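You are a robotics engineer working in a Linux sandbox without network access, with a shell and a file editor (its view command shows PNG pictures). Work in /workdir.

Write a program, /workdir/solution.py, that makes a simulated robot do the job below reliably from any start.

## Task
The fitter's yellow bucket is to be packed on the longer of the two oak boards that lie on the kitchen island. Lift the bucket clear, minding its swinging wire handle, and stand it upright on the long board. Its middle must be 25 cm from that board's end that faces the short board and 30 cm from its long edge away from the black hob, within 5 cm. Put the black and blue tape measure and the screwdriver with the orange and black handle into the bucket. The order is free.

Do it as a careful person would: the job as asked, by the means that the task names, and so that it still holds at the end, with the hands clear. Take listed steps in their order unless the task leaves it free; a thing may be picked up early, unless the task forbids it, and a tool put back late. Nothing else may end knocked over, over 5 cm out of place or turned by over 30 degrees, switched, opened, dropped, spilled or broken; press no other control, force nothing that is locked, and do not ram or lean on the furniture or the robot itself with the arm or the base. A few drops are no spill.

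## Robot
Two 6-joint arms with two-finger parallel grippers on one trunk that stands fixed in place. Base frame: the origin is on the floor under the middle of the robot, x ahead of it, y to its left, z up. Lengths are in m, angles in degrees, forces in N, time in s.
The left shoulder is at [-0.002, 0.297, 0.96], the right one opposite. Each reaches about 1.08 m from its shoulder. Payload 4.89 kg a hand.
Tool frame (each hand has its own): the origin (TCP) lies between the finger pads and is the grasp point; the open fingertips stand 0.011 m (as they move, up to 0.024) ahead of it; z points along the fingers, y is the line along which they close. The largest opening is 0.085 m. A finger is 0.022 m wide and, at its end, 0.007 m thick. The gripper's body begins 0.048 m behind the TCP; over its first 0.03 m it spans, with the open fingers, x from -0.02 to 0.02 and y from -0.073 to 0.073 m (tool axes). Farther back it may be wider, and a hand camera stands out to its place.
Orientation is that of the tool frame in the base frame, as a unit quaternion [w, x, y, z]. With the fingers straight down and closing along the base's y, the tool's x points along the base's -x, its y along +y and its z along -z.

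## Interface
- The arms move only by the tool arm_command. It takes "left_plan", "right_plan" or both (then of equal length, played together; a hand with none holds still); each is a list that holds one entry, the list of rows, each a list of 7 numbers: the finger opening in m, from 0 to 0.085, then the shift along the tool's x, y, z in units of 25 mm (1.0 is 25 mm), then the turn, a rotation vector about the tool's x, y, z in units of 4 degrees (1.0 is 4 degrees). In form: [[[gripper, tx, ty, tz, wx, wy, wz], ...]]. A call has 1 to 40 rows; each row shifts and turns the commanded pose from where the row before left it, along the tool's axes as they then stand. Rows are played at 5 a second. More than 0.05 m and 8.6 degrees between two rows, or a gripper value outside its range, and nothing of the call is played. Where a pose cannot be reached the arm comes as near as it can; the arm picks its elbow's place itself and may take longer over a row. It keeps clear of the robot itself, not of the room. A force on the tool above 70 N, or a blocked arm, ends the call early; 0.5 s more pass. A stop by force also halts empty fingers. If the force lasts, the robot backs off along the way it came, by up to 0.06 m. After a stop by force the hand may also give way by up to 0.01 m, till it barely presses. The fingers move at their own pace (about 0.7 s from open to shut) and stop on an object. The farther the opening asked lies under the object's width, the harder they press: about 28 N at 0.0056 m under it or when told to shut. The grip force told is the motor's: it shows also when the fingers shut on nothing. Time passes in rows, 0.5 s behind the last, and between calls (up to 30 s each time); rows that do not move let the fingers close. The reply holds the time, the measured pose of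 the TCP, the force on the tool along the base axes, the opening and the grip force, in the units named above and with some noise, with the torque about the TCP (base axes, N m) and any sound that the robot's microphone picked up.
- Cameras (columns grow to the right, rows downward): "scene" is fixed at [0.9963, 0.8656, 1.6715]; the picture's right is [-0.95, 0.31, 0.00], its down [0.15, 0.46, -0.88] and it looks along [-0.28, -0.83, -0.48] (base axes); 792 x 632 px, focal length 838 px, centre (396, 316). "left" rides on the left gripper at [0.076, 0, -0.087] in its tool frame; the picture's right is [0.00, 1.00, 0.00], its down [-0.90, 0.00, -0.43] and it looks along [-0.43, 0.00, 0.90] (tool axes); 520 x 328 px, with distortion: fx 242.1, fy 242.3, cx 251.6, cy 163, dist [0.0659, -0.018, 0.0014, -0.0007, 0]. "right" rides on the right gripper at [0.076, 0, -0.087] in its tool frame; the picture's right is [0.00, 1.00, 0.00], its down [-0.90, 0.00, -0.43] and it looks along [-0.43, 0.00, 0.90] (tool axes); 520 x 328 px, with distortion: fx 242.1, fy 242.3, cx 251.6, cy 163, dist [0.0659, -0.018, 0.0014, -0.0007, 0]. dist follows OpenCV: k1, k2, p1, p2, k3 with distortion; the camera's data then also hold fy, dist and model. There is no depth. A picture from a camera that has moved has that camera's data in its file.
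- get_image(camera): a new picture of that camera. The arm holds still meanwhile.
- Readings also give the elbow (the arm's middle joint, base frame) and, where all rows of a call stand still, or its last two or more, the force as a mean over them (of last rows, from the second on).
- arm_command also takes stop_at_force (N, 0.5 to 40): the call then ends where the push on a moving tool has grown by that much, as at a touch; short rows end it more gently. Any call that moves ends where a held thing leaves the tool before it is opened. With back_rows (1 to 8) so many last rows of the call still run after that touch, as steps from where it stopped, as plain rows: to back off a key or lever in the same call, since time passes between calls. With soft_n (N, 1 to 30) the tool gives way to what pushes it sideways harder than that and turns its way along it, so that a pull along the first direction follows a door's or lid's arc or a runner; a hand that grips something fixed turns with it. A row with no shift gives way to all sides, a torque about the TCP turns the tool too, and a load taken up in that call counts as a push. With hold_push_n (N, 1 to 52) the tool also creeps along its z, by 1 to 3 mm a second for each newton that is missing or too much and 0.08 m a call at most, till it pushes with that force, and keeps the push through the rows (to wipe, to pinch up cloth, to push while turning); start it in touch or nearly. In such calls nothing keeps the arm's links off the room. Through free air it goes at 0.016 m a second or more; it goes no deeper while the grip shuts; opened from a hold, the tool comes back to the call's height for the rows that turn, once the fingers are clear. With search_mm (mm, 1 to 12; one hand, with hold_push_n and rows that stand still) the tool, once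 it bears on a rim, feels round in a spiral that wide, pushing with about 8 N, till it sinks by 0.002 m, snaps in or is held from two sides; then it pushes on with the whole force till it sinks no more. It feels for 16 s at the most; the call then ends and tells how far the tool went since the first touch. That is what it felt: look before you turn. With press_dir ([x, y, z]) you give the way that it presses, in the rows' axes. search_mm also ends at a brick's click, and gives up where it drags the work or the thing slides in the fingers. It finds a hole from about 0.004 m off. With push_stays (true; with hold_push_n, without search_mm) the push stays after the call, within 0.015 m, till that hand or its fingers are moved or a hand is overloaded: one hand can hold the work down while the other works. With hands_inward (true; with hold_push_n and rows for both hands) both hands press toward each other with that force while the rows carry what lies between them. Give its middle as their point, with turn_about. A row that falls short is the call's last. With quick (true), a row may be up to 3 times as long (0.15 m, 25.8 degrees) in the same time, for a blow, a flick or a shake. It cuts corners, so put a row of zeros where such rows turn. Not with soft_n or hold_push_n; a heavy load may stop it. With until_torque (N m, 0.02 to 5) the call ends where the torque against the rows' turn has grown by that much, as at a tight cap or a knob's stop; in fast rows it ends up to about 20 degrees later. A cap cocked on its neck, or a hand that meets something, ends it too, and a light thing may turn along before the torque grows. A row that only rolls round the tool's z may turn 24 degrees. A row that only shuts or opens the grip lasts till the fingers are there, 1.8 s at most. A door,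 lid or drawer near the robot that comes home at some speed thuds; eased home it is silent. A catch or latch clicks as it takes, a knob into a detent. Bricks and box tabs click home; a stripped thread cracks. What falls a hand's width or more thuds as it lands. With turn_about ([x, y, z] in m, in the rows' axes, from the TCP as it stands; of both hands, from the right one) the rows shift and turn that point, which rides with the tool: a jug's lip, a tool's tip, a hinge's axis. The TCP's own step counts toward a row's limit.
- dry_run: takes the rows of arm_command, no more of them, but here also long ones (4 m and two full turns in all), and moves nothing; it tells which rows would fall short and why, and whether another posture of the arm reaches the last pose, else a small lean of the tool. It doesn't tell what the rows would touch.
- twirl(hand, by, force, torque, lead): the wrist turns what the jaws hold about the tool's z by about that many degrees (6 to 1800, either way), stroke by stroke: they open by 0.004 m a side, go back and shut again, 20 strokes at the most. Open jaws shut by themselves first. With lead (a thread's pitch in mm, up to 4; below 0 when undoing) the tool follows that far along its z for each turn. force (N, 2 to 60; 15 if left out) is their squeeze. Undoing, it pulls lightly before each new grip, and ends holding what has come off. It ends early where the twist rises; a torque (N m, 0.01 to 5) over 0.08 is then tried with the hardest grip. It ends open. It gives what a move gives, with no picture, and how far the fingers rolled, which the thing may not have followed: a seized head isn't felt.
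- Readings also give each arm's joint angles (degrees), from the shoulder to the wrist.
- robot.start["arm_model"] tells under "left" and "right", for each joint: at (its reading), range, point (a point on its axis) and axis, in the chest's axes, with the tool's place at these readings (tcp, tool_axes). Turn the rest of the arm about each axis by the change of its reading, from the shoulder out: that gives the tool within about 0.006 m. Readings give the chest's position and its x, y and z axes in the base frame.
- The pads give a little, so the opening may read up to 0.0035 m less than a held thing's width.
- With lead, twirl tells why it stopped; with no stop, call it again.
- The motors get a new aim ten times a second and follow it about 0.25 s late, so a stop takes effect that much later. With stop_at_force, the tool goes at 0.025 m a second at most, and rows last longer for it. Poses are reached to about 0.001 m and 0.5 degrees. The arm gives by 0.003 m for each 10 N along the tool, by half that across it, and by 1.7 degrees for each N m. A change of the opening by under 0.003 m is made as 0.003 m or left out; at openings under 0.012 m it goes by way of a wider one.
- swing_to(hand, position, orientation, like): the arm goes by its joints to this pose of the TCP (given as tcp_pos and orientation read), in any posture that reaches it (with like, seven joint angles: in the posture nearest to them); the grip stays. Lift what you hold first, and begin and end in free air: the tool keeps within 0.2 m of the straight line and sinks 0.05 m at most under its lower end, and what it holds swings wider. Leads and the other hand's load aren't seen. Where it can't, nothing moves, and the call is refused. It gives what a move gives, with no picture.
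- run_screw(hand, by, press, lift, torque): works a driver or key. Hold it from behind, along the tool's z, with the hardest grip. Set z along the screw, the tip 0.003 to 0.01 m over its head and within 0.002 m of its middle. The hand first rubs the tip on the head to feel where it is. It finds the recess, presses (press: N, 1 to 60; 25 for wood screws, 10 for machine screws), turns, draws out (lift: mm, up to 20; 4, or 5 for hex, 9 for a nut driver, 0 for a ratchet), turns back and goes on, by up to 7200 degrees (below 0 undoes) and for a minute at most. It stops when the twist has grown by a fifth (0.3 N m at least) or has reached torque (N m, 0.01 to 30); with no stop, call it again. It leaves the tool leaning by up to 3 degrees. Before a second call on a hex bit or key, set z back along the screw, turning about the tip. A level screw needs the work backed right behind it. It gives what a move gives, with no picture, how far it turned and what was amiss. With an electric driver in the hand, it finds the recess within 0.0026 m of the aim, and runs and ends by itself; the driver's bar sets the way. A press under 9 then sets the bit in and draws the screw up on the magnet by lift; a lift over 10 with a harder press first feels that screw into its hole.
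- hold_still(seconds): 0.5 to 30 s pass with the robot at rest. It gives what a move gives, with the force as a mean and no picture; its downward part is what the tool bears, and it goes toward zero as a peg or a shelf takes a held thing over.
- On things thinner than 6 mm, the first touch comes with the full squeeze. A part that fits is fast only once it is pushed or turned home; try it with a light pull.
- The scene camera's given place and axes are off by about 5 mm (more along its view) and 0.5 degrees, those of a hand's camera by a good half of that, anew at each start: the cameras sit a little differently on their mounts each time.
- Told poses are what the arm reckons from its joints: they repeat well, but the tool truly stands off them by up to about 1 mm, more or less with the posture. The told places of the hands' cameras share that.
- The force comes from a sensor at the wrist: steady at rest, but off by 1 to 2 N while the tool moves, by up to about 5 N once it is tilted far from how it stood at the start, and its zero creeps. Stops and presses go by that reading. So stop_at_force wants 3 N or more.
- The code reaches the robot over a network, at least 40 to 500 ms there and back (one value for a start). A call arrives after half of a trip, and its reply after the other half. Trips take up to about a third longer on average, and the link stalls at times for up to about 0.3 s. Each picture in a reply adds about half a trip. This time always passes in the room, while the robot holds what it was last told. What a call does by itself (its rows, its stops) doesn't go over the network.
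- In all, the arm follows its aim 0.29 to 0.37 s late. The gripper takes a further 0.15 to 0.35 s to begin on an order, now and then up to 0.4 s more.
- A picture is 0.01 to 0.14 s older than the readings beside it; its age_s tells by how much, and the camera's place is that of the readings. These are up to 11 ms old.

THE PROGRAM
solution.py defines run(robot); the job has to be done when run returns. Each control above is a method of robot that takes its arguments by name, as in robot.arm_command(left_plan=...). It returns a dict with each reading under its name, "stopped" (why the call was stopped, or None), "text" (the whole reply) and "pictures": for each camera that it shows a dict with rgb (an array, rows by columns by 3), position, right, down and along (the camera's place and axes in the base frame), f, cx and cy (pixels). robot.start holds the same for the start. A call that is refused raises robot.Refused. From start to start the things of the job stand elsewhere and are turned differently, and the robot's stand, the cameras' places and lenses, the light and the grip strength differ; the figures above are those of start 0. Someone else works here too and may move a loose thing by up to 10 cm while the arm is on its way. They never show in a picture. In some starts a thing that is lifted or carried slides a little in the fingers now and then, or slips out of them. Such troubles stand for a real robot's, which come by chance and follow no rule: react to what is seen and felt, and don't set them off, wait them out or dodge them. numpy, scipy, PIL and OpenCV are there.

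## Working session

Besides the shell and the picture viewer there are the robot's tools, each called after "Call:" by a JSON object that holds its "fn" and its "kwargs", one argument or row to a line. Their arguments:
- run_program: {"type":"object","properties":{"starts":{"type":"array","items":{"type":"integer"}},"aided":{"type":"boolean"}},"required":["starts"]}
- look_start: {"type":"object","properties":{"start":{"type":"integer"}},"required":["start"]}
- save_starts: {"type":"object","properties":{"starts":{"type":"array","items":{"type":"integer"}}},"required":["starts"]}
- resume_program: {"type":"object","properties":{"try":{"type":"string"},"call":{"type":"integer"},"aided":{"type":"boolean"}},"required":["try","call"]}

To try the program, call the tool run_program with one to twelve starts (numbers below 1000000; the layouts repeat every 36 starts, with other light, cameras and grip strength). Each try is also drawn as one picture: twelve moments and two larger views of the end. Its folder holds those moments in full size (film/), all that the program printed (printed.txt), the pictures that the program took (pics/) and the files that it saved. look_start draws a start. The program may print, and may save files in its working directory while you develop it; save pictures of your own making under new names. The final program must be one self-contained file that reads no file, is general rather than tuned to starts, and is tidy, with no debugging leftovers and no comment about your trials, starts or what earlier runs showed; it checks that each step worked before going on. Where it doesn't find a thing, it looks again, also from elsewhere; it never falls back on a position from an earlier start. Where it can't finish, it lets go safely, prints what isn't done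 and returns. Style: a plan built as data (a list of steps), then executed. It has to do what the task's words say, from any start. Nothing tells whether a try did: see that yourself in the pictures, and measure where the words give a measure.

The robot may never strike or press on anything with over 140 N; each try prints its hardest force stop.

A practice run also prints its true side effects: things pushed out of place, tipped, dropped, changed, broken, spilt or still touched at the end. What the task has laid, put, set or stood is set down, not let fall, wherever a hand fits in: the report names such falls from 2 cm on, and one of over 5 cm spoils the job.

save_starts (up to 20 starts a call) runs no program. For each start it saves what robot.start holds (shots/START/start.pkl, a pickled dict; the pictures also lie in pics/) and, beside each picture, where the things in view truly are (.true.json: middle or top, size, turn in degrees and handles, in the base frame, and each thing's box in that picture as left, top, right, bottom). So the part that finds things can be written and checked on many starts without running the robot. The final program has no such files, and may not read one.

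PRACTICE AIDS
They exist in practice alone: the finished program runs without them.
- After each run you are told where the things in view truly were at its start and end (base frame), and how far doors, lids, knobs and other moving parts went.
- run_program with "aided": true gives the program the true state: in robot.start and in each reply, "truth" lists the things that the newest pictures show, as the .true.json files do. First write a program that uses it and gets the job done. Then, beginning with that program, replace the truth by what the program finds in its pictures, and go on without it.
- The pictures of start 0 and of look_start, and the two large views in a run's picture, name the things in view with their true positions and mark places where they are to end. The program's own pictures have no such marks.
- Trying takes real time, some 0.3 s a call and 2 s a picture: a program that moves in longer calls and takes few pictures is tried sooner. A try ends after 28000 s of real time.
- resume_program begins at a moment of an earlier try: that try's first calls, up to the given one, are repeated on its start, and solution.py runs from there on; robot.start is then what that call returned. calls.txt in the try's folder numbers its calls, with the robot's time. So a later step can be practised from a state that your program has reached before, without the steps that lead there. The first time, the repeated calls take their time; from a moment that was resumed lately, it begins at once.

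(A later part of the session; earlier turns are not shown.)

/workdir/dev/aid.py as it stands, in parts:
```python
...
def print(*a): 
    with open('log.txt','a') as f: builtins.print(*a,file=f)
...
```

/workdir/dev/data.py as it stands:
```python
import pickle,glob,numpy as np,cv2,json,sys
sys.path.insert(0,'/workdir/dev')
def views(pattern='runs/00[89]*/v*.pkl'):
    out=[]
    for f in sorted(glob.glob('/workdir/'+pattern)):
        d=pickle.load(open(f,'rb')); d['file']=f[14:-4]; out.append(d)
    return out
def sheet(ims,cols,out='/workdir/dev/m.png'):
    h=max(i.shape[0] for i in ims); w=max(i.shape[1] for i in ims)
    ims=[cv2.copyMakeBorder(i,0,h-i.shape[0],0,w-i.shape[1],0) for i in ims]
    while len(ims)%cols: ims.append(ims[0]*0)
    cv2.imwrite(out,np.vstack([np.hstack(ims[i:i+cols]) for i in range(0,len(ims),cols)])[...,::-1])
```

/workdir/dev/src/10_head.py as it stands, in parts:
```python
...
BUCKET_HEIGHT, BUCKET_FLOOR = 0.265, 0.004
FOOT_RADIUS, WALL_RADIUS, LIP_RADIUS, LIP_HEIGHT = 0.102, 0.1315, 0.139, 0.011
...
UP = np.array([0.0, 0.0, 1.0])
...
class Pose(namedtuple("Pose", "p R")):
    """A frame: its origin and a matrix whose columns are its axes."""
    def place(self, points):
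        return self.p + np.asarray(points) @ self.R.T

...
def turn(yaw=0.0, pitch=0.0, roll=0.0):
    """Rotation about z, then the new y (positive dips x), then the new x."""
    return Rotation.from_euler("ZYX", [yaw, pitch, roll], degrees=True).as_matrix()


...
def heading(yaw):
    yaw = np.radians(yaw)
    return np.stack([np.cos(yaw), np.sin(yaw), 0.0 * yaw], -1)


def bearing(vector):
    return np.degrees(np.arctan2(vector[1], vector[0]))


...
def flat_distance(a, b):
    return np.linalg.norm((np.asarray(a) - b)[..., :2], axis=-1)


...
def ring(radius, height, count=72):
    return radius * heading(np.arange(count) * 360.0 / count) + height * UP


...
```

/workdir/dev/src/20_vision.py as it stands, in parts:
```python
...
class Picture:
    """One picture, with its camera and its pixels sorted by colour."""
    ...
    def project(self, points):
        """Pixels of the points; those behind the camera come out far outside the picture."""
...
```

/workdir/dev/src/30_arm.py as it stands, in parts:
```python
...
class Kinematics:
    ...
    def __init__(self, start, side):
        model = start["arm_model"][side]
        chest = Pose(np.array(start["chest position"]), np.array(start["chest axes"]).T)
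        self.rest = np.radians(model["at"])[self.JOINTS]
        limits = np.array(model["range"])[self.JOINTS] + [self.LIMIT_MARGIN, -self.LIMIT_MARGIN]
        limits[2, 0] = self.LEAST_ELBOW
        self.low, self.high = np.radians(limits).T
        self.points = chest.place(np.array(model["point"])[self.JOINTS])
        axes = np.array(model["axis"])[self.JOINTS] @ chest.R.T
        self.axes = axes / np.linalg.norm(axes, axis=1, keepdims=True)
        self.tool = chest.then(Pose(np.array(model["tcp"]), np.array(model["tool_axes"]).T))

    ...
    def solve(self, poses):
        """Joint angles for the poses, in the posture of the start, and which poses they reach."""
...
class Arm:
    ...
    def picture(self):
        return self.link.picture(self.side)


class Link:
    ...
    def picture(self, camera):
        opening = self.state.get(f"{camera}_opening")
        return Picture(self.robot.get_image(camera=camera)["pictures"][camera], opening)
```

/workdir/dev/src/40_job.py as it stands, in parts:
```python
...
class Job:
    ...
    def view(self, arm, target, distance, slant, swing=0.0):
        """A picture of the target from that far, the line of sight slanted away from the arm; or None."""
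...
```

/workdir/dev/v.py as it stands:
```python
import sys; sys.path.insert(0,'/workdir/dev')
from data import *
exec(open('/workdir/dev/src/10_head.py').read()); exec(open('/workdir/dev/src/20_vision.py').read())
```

View /workdir/dev/m.png

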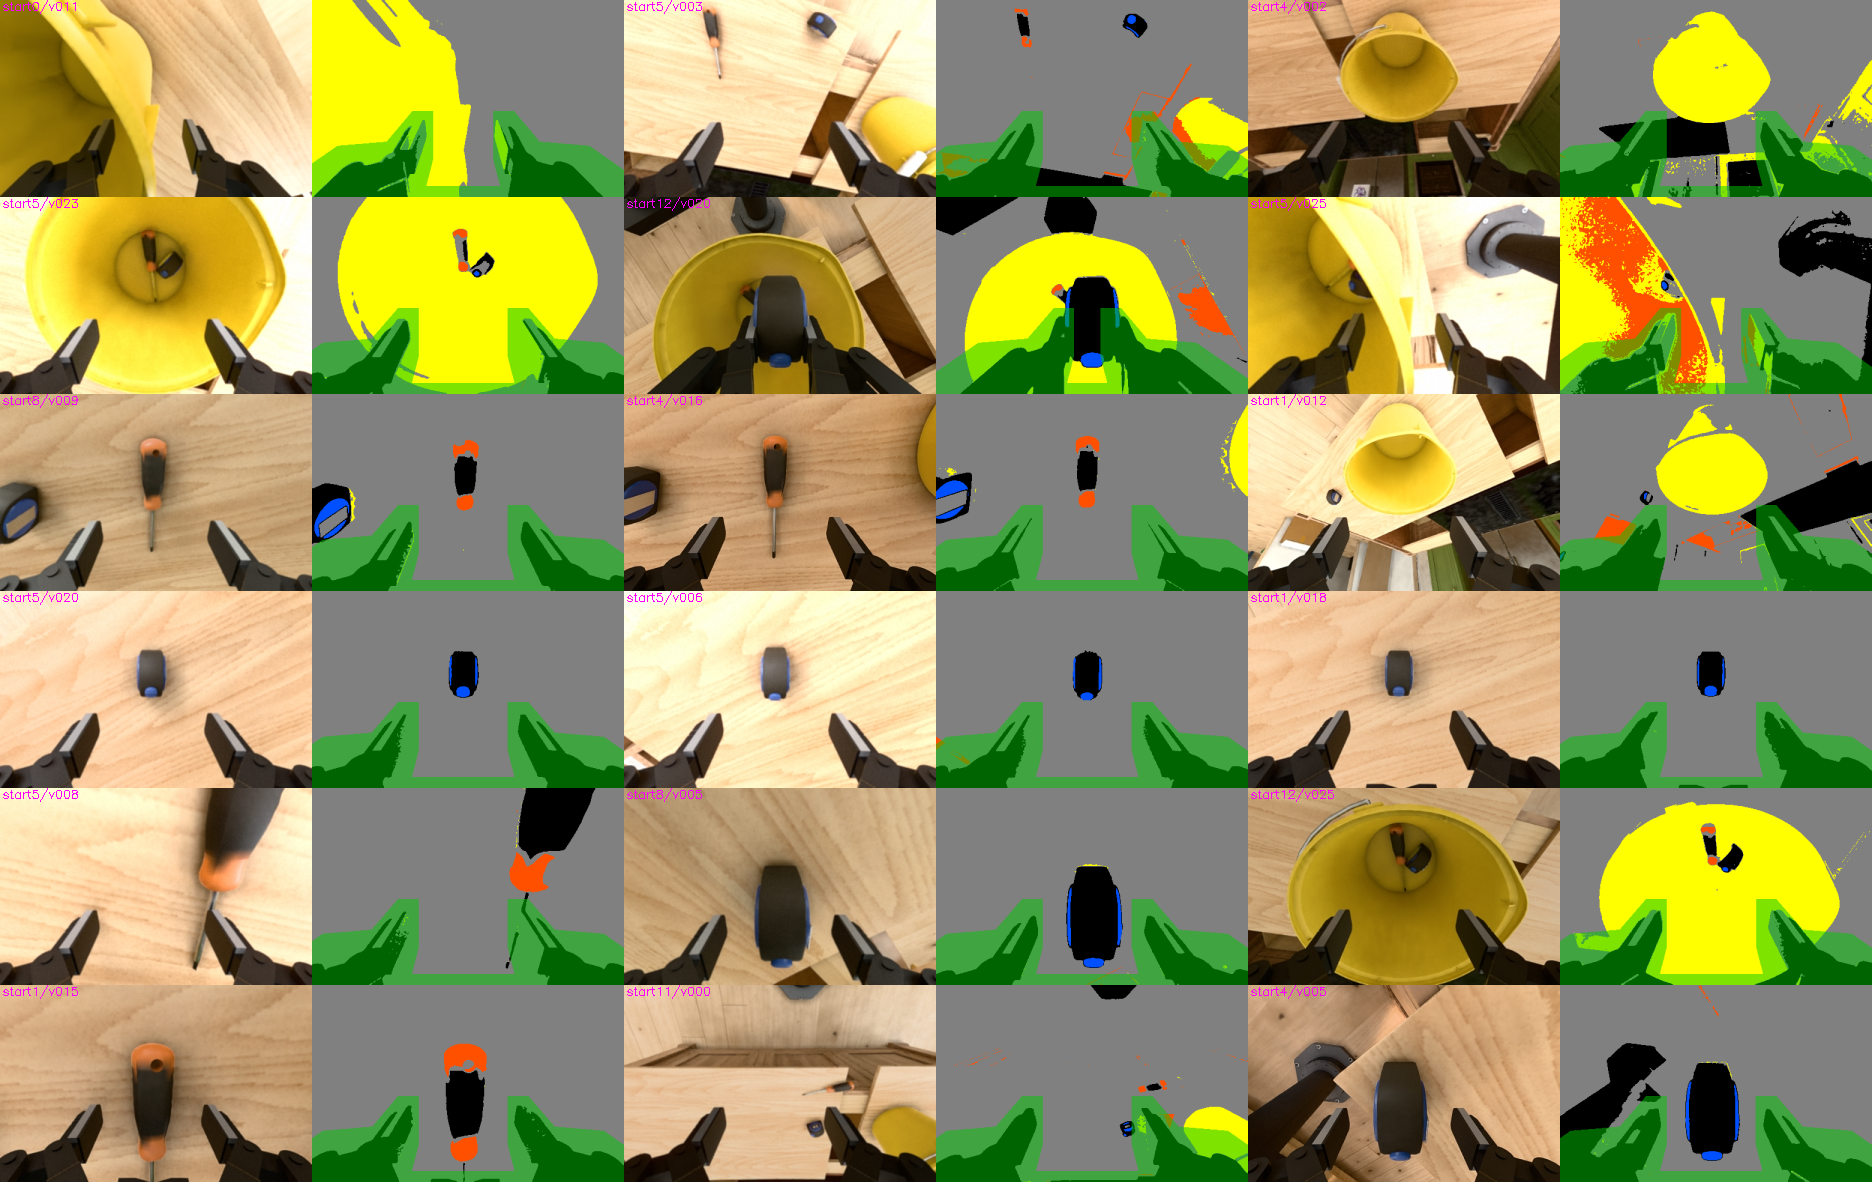

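```bash
cd /workdir && python3 - <<'E'
exec(open('dev/v.py').read())
V=views()
g=np.arange(-0.045,0.0451,0.001); X,Z=np.meshgrid(g,g[::-1]); ims=[]
acc={k:[np.zeros(X.shape),np.zeros(X.shape)] for k in ('y0','y13','top','sd')}
for d in V:
    if d['cam']=='scene' or d['opening']<0.08: continue
    p=None
    t=d['truth'].get('tape measure')
    if t and t['tilt']<3 and t['centre'][2]<0.939 and flat_distance(t['centre'],d['truth'].get('bucket',{'centre':[9,9,9]})['centre'])>0.2:
        p=Picture(d['pic'],d['opening']); P=Pose(np.array(t['centre']),turn(t['yaw']))
        if np.linalg.norm(P.p-p.camera.p)<0.45:
            m=cv2.morphologyEx((p.black|p.blue).astype(np.uint8),cv2.MORPH_CLOSE,np.ones((25,25)))
            side=abs(P.R[:,1]@(P.p-p.camera.p))/np.linalg.norm(P.p-p.camera.p)
            for k,pts in (('y0',np.stack([X,0*X,Z],-1)),('y13',np.stack([X,0*X+0.012,Z],-1)),('top',np.stack([X,Z,0*X],-1))):
                if (k=='top')!=(side<0.35): continue
                u=p.project(P.place(pts)); ok=map_coordinates(p.free.astype(float),[u[...,1],u[...,0]],order=0)
                acc[k][0]+=ok*map_coordinates(m.astype(float),[u[...,1],u[...,0]],order=1); acc[k][1]+=ok
    t=d['truth'].get('cross screwdriver')
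    if t and t['centre'][2]<0.92 and t['centre'][2]>0.917 and flat_distance(t['centre'],d['truth'].get('bucket',{'centre':[9,9,9]})['centre'])>0.2:
        p=p or Picture(d['pic'],d['opening']); c=np.array(t['centre']); P=Pose(c,turn(bearing(c-t['handles'][0])))
        if np.linalg.norm(P.p-p.camera.p)<0.3:
            pts=np.stack([X*1.5-0.05,Z*1.5,0*X],-1); u=p.project(P.place(pts)); ok=map_coordinates(p.free.astype(float),[u[...,1],u[...,0]],order=0)
            acc['sd'][0]=acc['sd'][0]+ok*map_coordinates(p.rgb[...,1]/np.median(p.rgb[...,1]),[u[...,1],u[...,0]],order=1); acc['sd'][1]+=ok
for k,(a,n) in acc.items():
    print(k,n.max()); im=cv2.resize((np.clip(a/np.maximum(n,1),0,1)*255).astype(np.uint8),None,fx=5,fy=5,interpolation=cv2.INTER_NEAREST); im=np.dstack([im]*3)
    for i in range(5,91,10): im[i*5+2,::4]=(255,0,0); im[::4,i*5+2]=(255,0,0)
    ims.append(im)
sheet(ims,4)
E
```

```text
y0 16.0
y13 16.0
top 43.0
sd 45.0
```

View /workdir/dev/m.png

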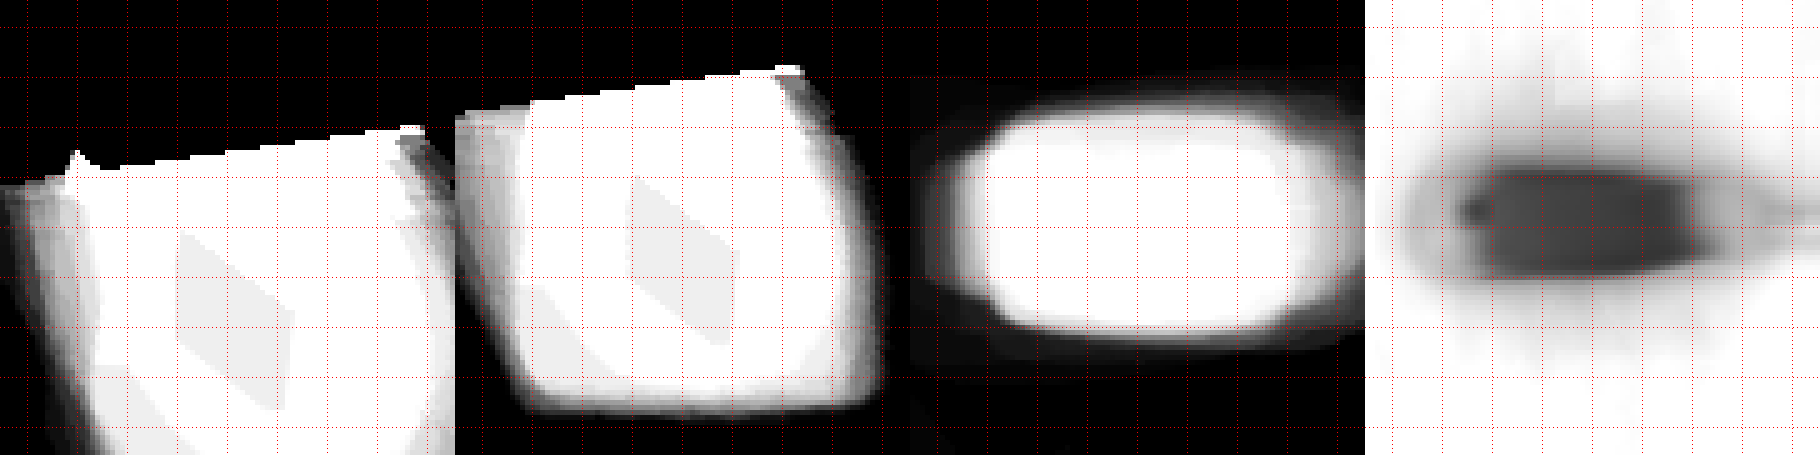

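```bash
cd /workdir && cat > dev/src/20_vision.py <<'E'

# ---------------------------------------------------------------- pictures

class Picture:
    """One picture with its camera, and how strongly each pixel shows the things' colours."""

    def __init__(self, shot, opening=None):
        self.camera = Pose(np.array(shot["position"]), np.array([shot["right"], shot["down"], shot["along"]]).T)
        self.focal = np.array([shot["f"], shot.get("fy", shot["f"])])
        self.centre = np.array([shot["cx"], shot["cy"]])
        self.distortion = np.array(shot.get("dist", np.zeros(5)), float)
        self.rgb = cv2.GaussianBlur(np.asarray(shot["rgb"], np.float32), (0, 0), 0.8) + 1.0
        self.free = np.ones(self.rgb.shape[:2], bool)
        if opening is not None:
            self.hide_fingers(opening)
        red, green, blue = np.moveaxis(self.rgb, 2, 0)
        light = np.percentile(red[self.free], 70)
        self.darkness = -np.log(green / light + 0.05)
        self.redness = (red - green) / (red + 0.05 * light)
        self.blueness = (blue - red) / (blue + 0.15 * light)
        self.yellowness = (green - blue) / (green + 0.3 * light) - 2 * np.maximum(0, np.abs(self.redness - 0.12) - 0.17)

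    def hide(self, polygon):
        self.free &= cv2.fillPoly(np.zeros(self.free.shape, np.uint8), [np.round(polygon).astype(np.int32)], 1) == 0

    def hide_fingers(self, opening):
        finger = np.array([(0, 0.10), (0.14, 0.10), (0.32, 0.31), (0.66, 0.35), (1.2, 0.7), (0.07, 0.7), (0, 0.42)])
        for side in (-1, 1):
            self.hide((finger + [4.1 * opening - 0.035, 0]) * [side, 1] * self.focal + self.centre)
        self.free[int(self.centre[1] + 0.61 * self.focal[1]):] = False

    def project(self, points):
        """Pixels of the points; those behind the camera come out far outside the picture."""
        x, y, z = np.moveaxis((points - self.camera.p) @ self.camera.R, -1, 0)
        x, y = x / np.maximum(z, 1e-3), y / np.maximum(z, 1e-3)
        k1, k2, p1, p2, k3 = self.distortion
        r2 = np.minimum(x * x + y * y, 2.0)
        gain, near = 1 + r2 * (k1 + r2 * (k2 + r2 * k3)), r2 < 2.0
        return self.centre + self.focal * np.stack([x * gain + near * (2 * p1 * x * y + p2 * (r2 + 2 * x * x)),
                                                    y * gain + near * (2 * p2 * x * y + p1 * (r2 + 2 * y * y))], -1)

    def ray(self, pixel):
        matrix = np.array([[self.focal[0], 0, self.centre[0]], [0, self.focal[1], self.centre[1]], [0, 0, 1]])
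        x, y = cv2.undistortPoints(np.array([[pixel]], float), matrix, self.distortion).ravel()
        return self.camera.R @ [x, y, 1.0]

    def point_at_height(self, pixel, height):
        ray = self.ray(pixel)
        return self.camera.p + ray * (height - self.camera.p[2]) / min(ray[2], -0.05)

    def scale_at(self, point):
        """Pixels to the metre at a point."""
        return self.focal[0] / max(0.02, (point - self.camera.p) @ self.camera.R[:, 2])

    def sample(self, shade, pixels):
        """The shade at the pixels; NaN where they are hidden or outside the picture."""
        where = [pixels[..., 1], pixels[..., 0]]
        seen = map_coordinates(self.free.view(np.uint8), where, order=0) > 0
        return np.where(seen, map_coordinates(shade, where, order=1, mode="nearest"), np.nan)

    def look_up(self, shade, points):
        return self.sample(shade, self.project(points))

    def blobs(self, mask):
        """The middle and area of each patch of the mask, the largest first."""
        _, _, stats, middles = cv2.connectedComponentsWithStats((mask & self.free).astype(np.uint8))
        return sorted(zip(middles[1:], stats[1:, cv2.CC_STAT_AREA]), key=lambda blob: -blob[1])


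def mean_of_seen(values, otherwise=0.0, axis=None):
    seen = np.isfinite(values)
    count = seen.sum(axis)
    return np.where(count > 0, np.where(seen, values, 0.0).sum(axis) / np.maximum(count, 1), otherwise)


def outline(picture, parts, pose):
    """Points round a thing that is made of convex parts, and their outward normals in the picture."""
    parts = [pose.place(part) for part in parts]
    corners = [picture.project(part).astype(np.float32) for part in parts]
    hulls = [cv2.convexHull(pixels, returnPoints=False).ravel() for pixels in corners]
    points, normals = [], []
    for index, (part, pixels, hull) in enumerate(zip(parts, corners, hulls)):
        edges = pixels[np.roll(hull, -1)] - pixels[hull]
        lengths = np.linalg.norm(edges, axis=1) + 1e-6
        marks = np.r_[0, np.cumsum(np.minimum(lengths, 40.0 if len(hull) > 30 else 150.0))]
        steps = np.interp(np.linspace(0, marks[-1], 90, endpoint=False), marks, np.arange(len(marks)))
        edge, share = steps.astype(int), (steps % 1)[:, None]
        found = (1 - share) * part[hull[edge]] + share * part[np.roll(hull, -1)[edge]]
        keep = np.ones(len(found), bool)
        for other in set(range(len(parts))) - {index}:
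            polygon = corners[other][hulls[other]]
            keep &= [cv2.pointPolygonTest(polygon, (x, y), False) < 0 for x, y in picture.project(found).tolist()]
        points.append(found[keep])
        normals.append((edges[edge, ::-1] * [1, -1] / lengths[edge, None])[keep])
    return np.concatenate(points), np.concatenate(normals)


def edge_steps(picture, shade, points, normals, reach):
    """How much the shade falls outwards, at each pixel within reach of the outline's points."""
    offsets = np.arange(-reach - 2, reach + 3)
    profile = picture.sample(shade, picture.project(points)[:, None] + offsets[:, None] * normals[:, None])
    return profile[:, :-4] - profile[:, 4:], offsets[2:-2]


Fit = namedtuple("Fit", "pose support seen")


def fit_outline(picture, shade, contrast, parts, pose, free, reaches):
    """Move a thing till its outline lies where the shade falls by `contrast`.

    `free` picks from x, y, z and yaw; `reaches` are the distances searched, round by round.
    The fit tells how much of the outline is seen, and how much of that lies on an edge.
    """
    for reach in reaches:
        points, normals = outline(picture, parts, pose)
        span = int(np.clip(reach * picture.scale_at(pose.p), 2, 60))
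        steps, offsets = edge_steps(picture, shade, points, normals, span)
        steps = np.nan_to_num(steps) * (1 - 0.5 * (offsets / span) ** 2)
        miss, trust = offsets[steps.argmax(1)], np.clip(steps.max(1) / contrast, 0, 1) ** 2
        pixels = picture.project(points)
        moves = [*np.eye(3), 20.0 * np.cross(UP, points - pose.p)]
        J = np.stack([((picture.project(points + 1e-4 * moves[i]) - pixels) * normals).sum(1) / 1e-4 for i in free], 1)
        change, weights = np.zeros(len(free)), trust
        for _ in range(6):
            change = np.linalg.solve(J.T @ (weights[:, None] * J) + 1e5 * np.eye(len(free)), J.T @ (weights * miss))
            weights = trust / (1 + ((miss - J @ change) / (1 + span / 6)) ** 2)
        motion = np.zeros(4)
        motion[list(free)] = change
        pose = Pose(pose.p + motion[:3], turn(np.clip(np.degrees(20.0 * motion[3]), -25, 25)) @ pose.R)
    points, normals = outline(picture, parts, pose)
    steps, _ = edge_steps(picture, shade, points, normals, int(np.clip(0.002 * picture.scale_at(points.mean(0)), 1, 5)))
    strength = np.clip(steps.max(1) / contrast, 0, 1)
    return Fit(pose, float(mean_of_seen(strength)), np.isfinite(strength).mean())


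# ---------------------------------------------------------------- finding the bucket

BUCKET_PARTS = [np.r_[ring(FOOT_RADIUS, 0.0), ring(WALL_RADIUS, BUCKET_HEIGHT - LIP_HEIGHT)],
                np.r_[ring(LIP_RADIUS, BUCKET_HEIGHT - LIP_HEIGHT), ring(LIP_RADIUS, BUCKET_HEIGHT)]]


def fit_bucket(picture, guess, free=(0, 1), reaches=(0.03, 0.02, 0.012, 0.008)):
    return fit_outline(picture, picture.yellowness, 0.1, BUCKET_PARTS, guess, free, reaches)
E
cat > dev/t_bucket.py <<'E'
exec(open('/workdir/dev/v.py').read())
import time
V=views(); rng=np.random.default_rng(0); R={}
t0=time.time()
for d in V:
    t=d['truth'].get('bucket'); who=[w for w in d['who'][1:] if w not in('picture','view')][0]
    if not t or who not in ('locate_bucket','take_bucket','pack','look_into_bucket'): continue
    if who=='take_bucket': who+=str(round(d['opening'],2))
    p=Picture(d['pic'],d['opening']); c=np.r_[t['centre'][:2],0.904]
    if who=='pack': p.hide(np.array([[200,80],[310,80],[310,328],[200,328]]))
    f=fit_bucket(p,Pose(c+np.r_[rng.normal(0,0.006,2),0],np.eye(3)))
    g=fit_bucket(p,Pose(c+0.08*heading(rng.uniform(0,360)),np.eye(3)))
    h=fit_bucket(p,Pose(c+rng.normal(0,0.012,3),np.eye(3)),(0,1,2))
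    R.setdefault(who,[]).append((d['file'],flat_distance(f.pose.p,c)*1e3,f.support,f.seen,flat_distance(g.pose.p,c)*1e3,g.support,(h.pose.p[2]-.904)*1e3))
print(time.time()-t0)
for k,v in R.items():
    a=np.array([x[1:] for x in v]); bad=a[:,3]>15
    print(k,len(v),'err',np.percentile(a[:,0],[50,90,100]).round(1),'support',np.percentile(a[:,1],[0,10,50]).round(2),'seen',a[:,2].min().round(2),'wrong:',bad.sum(),'support max',a[bad,4].max(initial=0).round(2),'dz',np.percentile(a[:,5],[0,50,100]).round(1),v[a[:,0].argmax()][0],v[a[:,1].argmin()][0])
E
python3 dev/t_bucket.py
```

```text
2.092588424682617
locate_bucket 35 err [4.1 7.2 8.8] support [0.7  0.76 0.92] seen 1.0 wrong: 35 support max 0.41 dz [-8.7 -0.   3.9] 009_start8/v024 009_start8/v002
take_bucket0.09 17 err [ 7.2  9.8 11.2] support [0.58 0.61 0.76] seen 0.18 wrong: 17 support max 0.55 dz [-13.7   9.   28.2] 009_start10/v010 008_start0/v010
take_bucket0.06 15 err [ 8.2 15.2 21.4] support [0.3  0.5  0.74] seen 0.12 wrong: 15 support max 0.36 dz [-28.   -7.9  14.6] 009_start8/v011 009_start5/v013
pack 14 err [3.6 5.9 6.2] support [0.63 0.88 0.91] seen 0.41 wrong: 14 support max 0.2 dz [-18.5  -2.7  23. ] 009_start8/v016 009_start1/v020
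look_into_bucket 21 err [3.  5.9 6.3] support [0.68 0.81 0.84] seen 0.39 wrong: 21 support max 0.24 dz [-11.3  -0.7  26.6] 009_start12/v025 009_start8/v025
```

```bash
cd /workdir && cat >> dev/v.py <<'E'
def draw(p,parts,poses,base=None):
    im=np.clip(p.rgb if base is None else np.dstack([base]*3),0,255).astype(np.uint8).copy()
    for pose,c in zip(poses,((255,0,255),(0,120,255),(0,255,0))):
        if pose is None: continue
        for u in p.project(outline(p,parts,pose)[0]):
            if np.abs(u).max()<2000: cv2.circle(im,tuple(np.round(u).astype(int).tolist()),1,c,-1)
    return im
def label(im,s): cv2.putText(im,s,(2,12),0,0.45,(255,0,255)); return im
E
python3 - <<'E'
exec(open('dev/v.py').read())
V={d['file']:d for d in views()}; ims=[]
for k in ['009_start8/v024','009_start8/v002','009_start10/v010','008_start0/v010','009_start8/v011','009_start5/v013','009_start5/v025','009_start1/v023']:
    d=V[k]; t=d['truth']['bucket']; p=Picture(d['pic'],d['opening']); c=Pose(np.r_[t['centre'][:2],0.904],np.eye(3)); f=fit_bucket(p,c)
    print(k,(f.pose.p-c.p).round(4),t['yaw'],round(f.support,2))
    ims+= [label(draw(p,BUCKET_PARTS,[c,f.pose]),k),draw(p,BUCKET_PARTS,[],p.yellowness*350+30)]
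sheet([cv2.resize(i,None,fx=.9,fy=.9) for i in ims],4)
E
```

```text
009_start8/v024 [0.0081 0.0033 0.    ] 18.0 0.73
009_start8/v002 [-0.0022  0.0026  0.    ] 0.0 0.77
009_start10/v010 [ 0.0087 -0.0001  0.    ] 0.0 0.54
008_start0/v010 [ 0.0015 -0.0026  0.    ] 0.0 0.71
009_start8/v011 [0.001  0.0042 0.    ] 0.0 0.53
009_start5/v013 [-0.0129 -0.0121  0.    ] 0.0 0.52
009_start5/v025 [-0.0058 -0.0147  0.    ] 24.0 0.62
009_start1/v023 [-0.0014 -0.0055  0.    ] 32.0 0.96
```

View /workdir/dev/m.png

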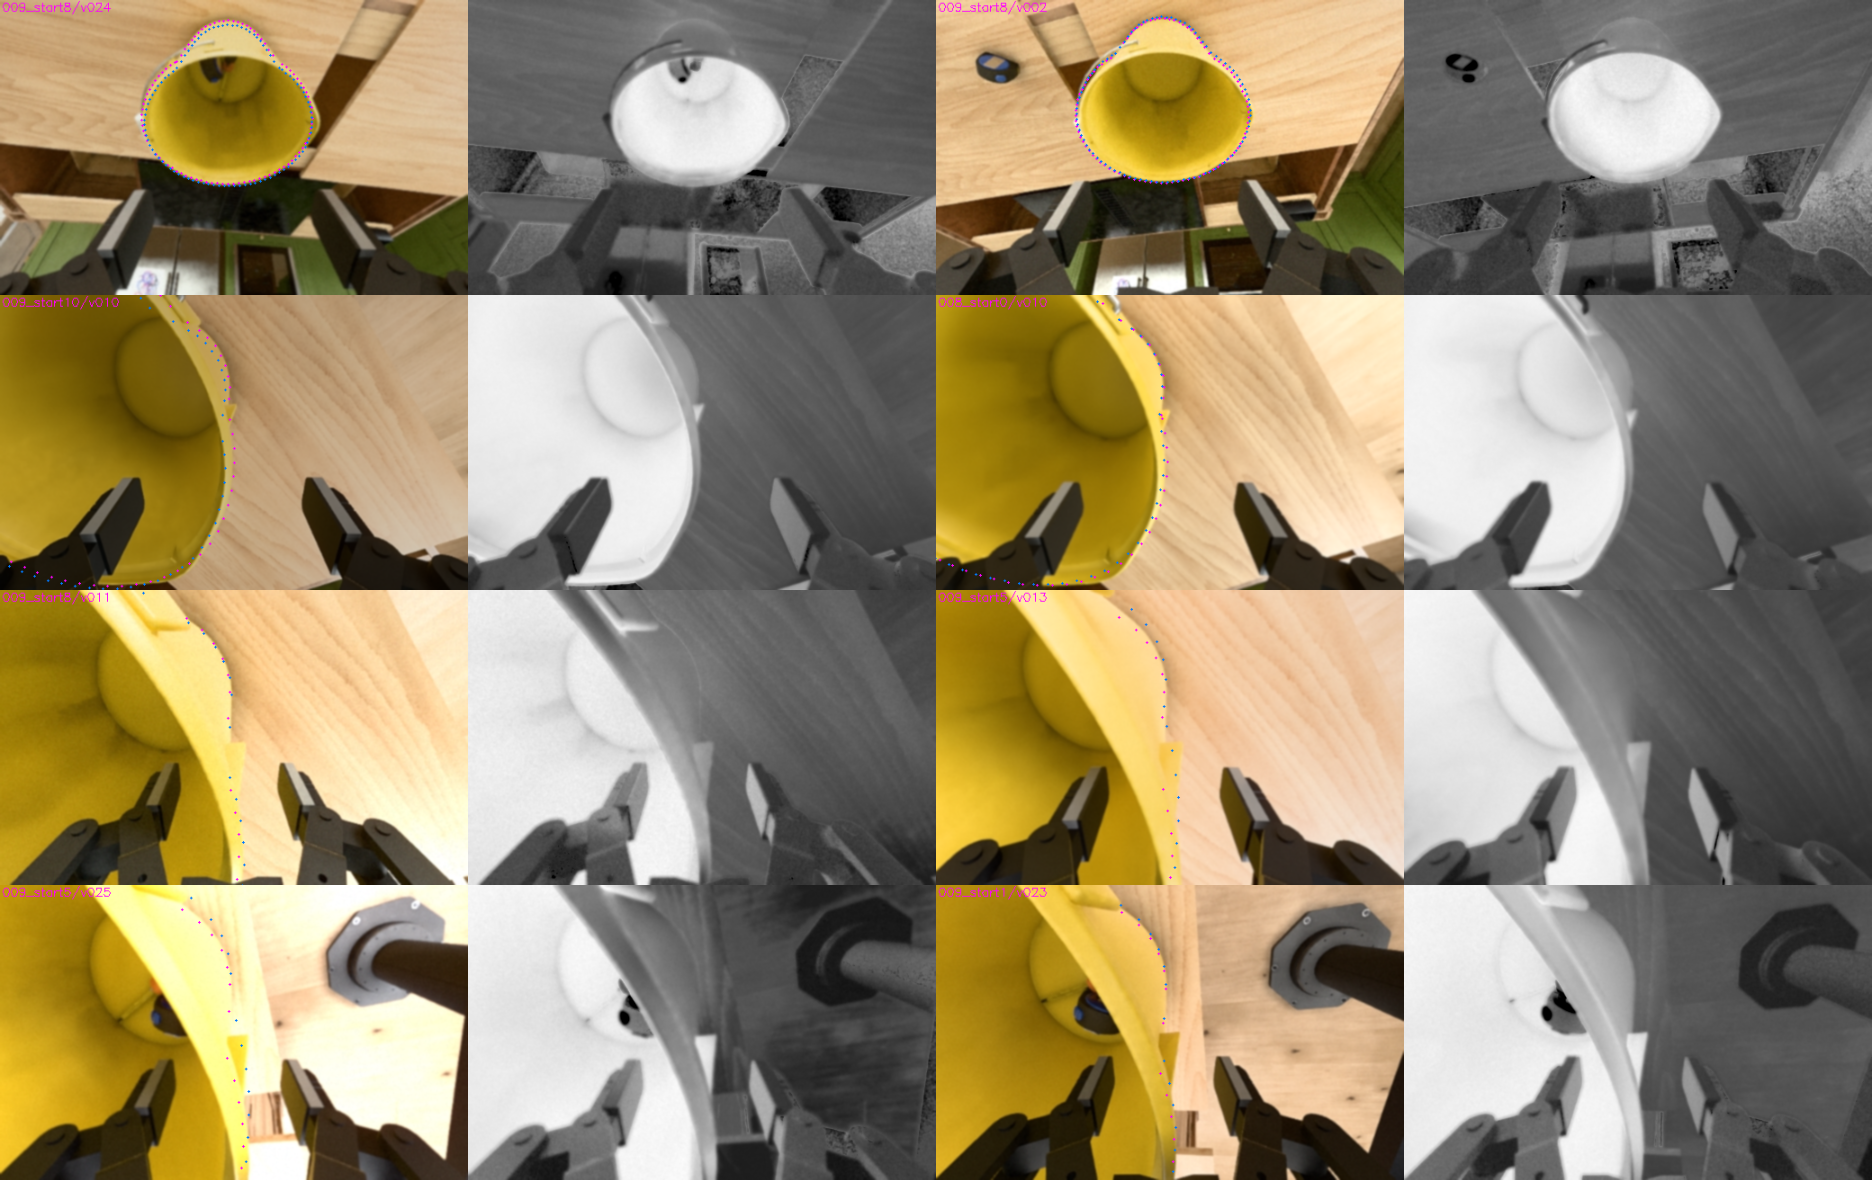

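```bash
cd /workdir && python3 - <<'E'
exec(open('dev/v.py').read())
V=views(); A={}
ang=np.arange(0,360,1.); r=np.arange(0.11,0.17,0.0005)
for d in V:
    t=d['truth'].get('bucket'); who=[w for w in d['who'][1:] if w not in('picture','view')][0]
    if not t or who not in ('locate_bucket','look_into_bucket'): continue
    p=Picture(d['pic'],d['opening']); c=np.r_[t['centre'][:2],0.904]
    pts=c+0.265*UP+r[:,None,None]*heading(ang+t['yaw'])[None]
    A.setdefault(who,[]).append(p.look_up(p.yellowness,pts))
ims=[]
for k,v in A.items():
    for a in (mean_of_seen(np.array(v),axis=0),v[3]):
        im=cv2.resize(np.clip(np.nan_to_num(a)*350+30,0,255).astype(np.uint8),None,fx=2.5,fy=2.5); im=np.dstack([im]*3).copy()
        for i in range(0,120,20): im[int(i*2.5),::5]=(255,0,0)
        for i in range(0,360,30): im[::5,int(i*2.5)]=(255,0,0)
        ims.append(label(im,k))
sheet(ims,2)
E
```

```text
(no output)
```

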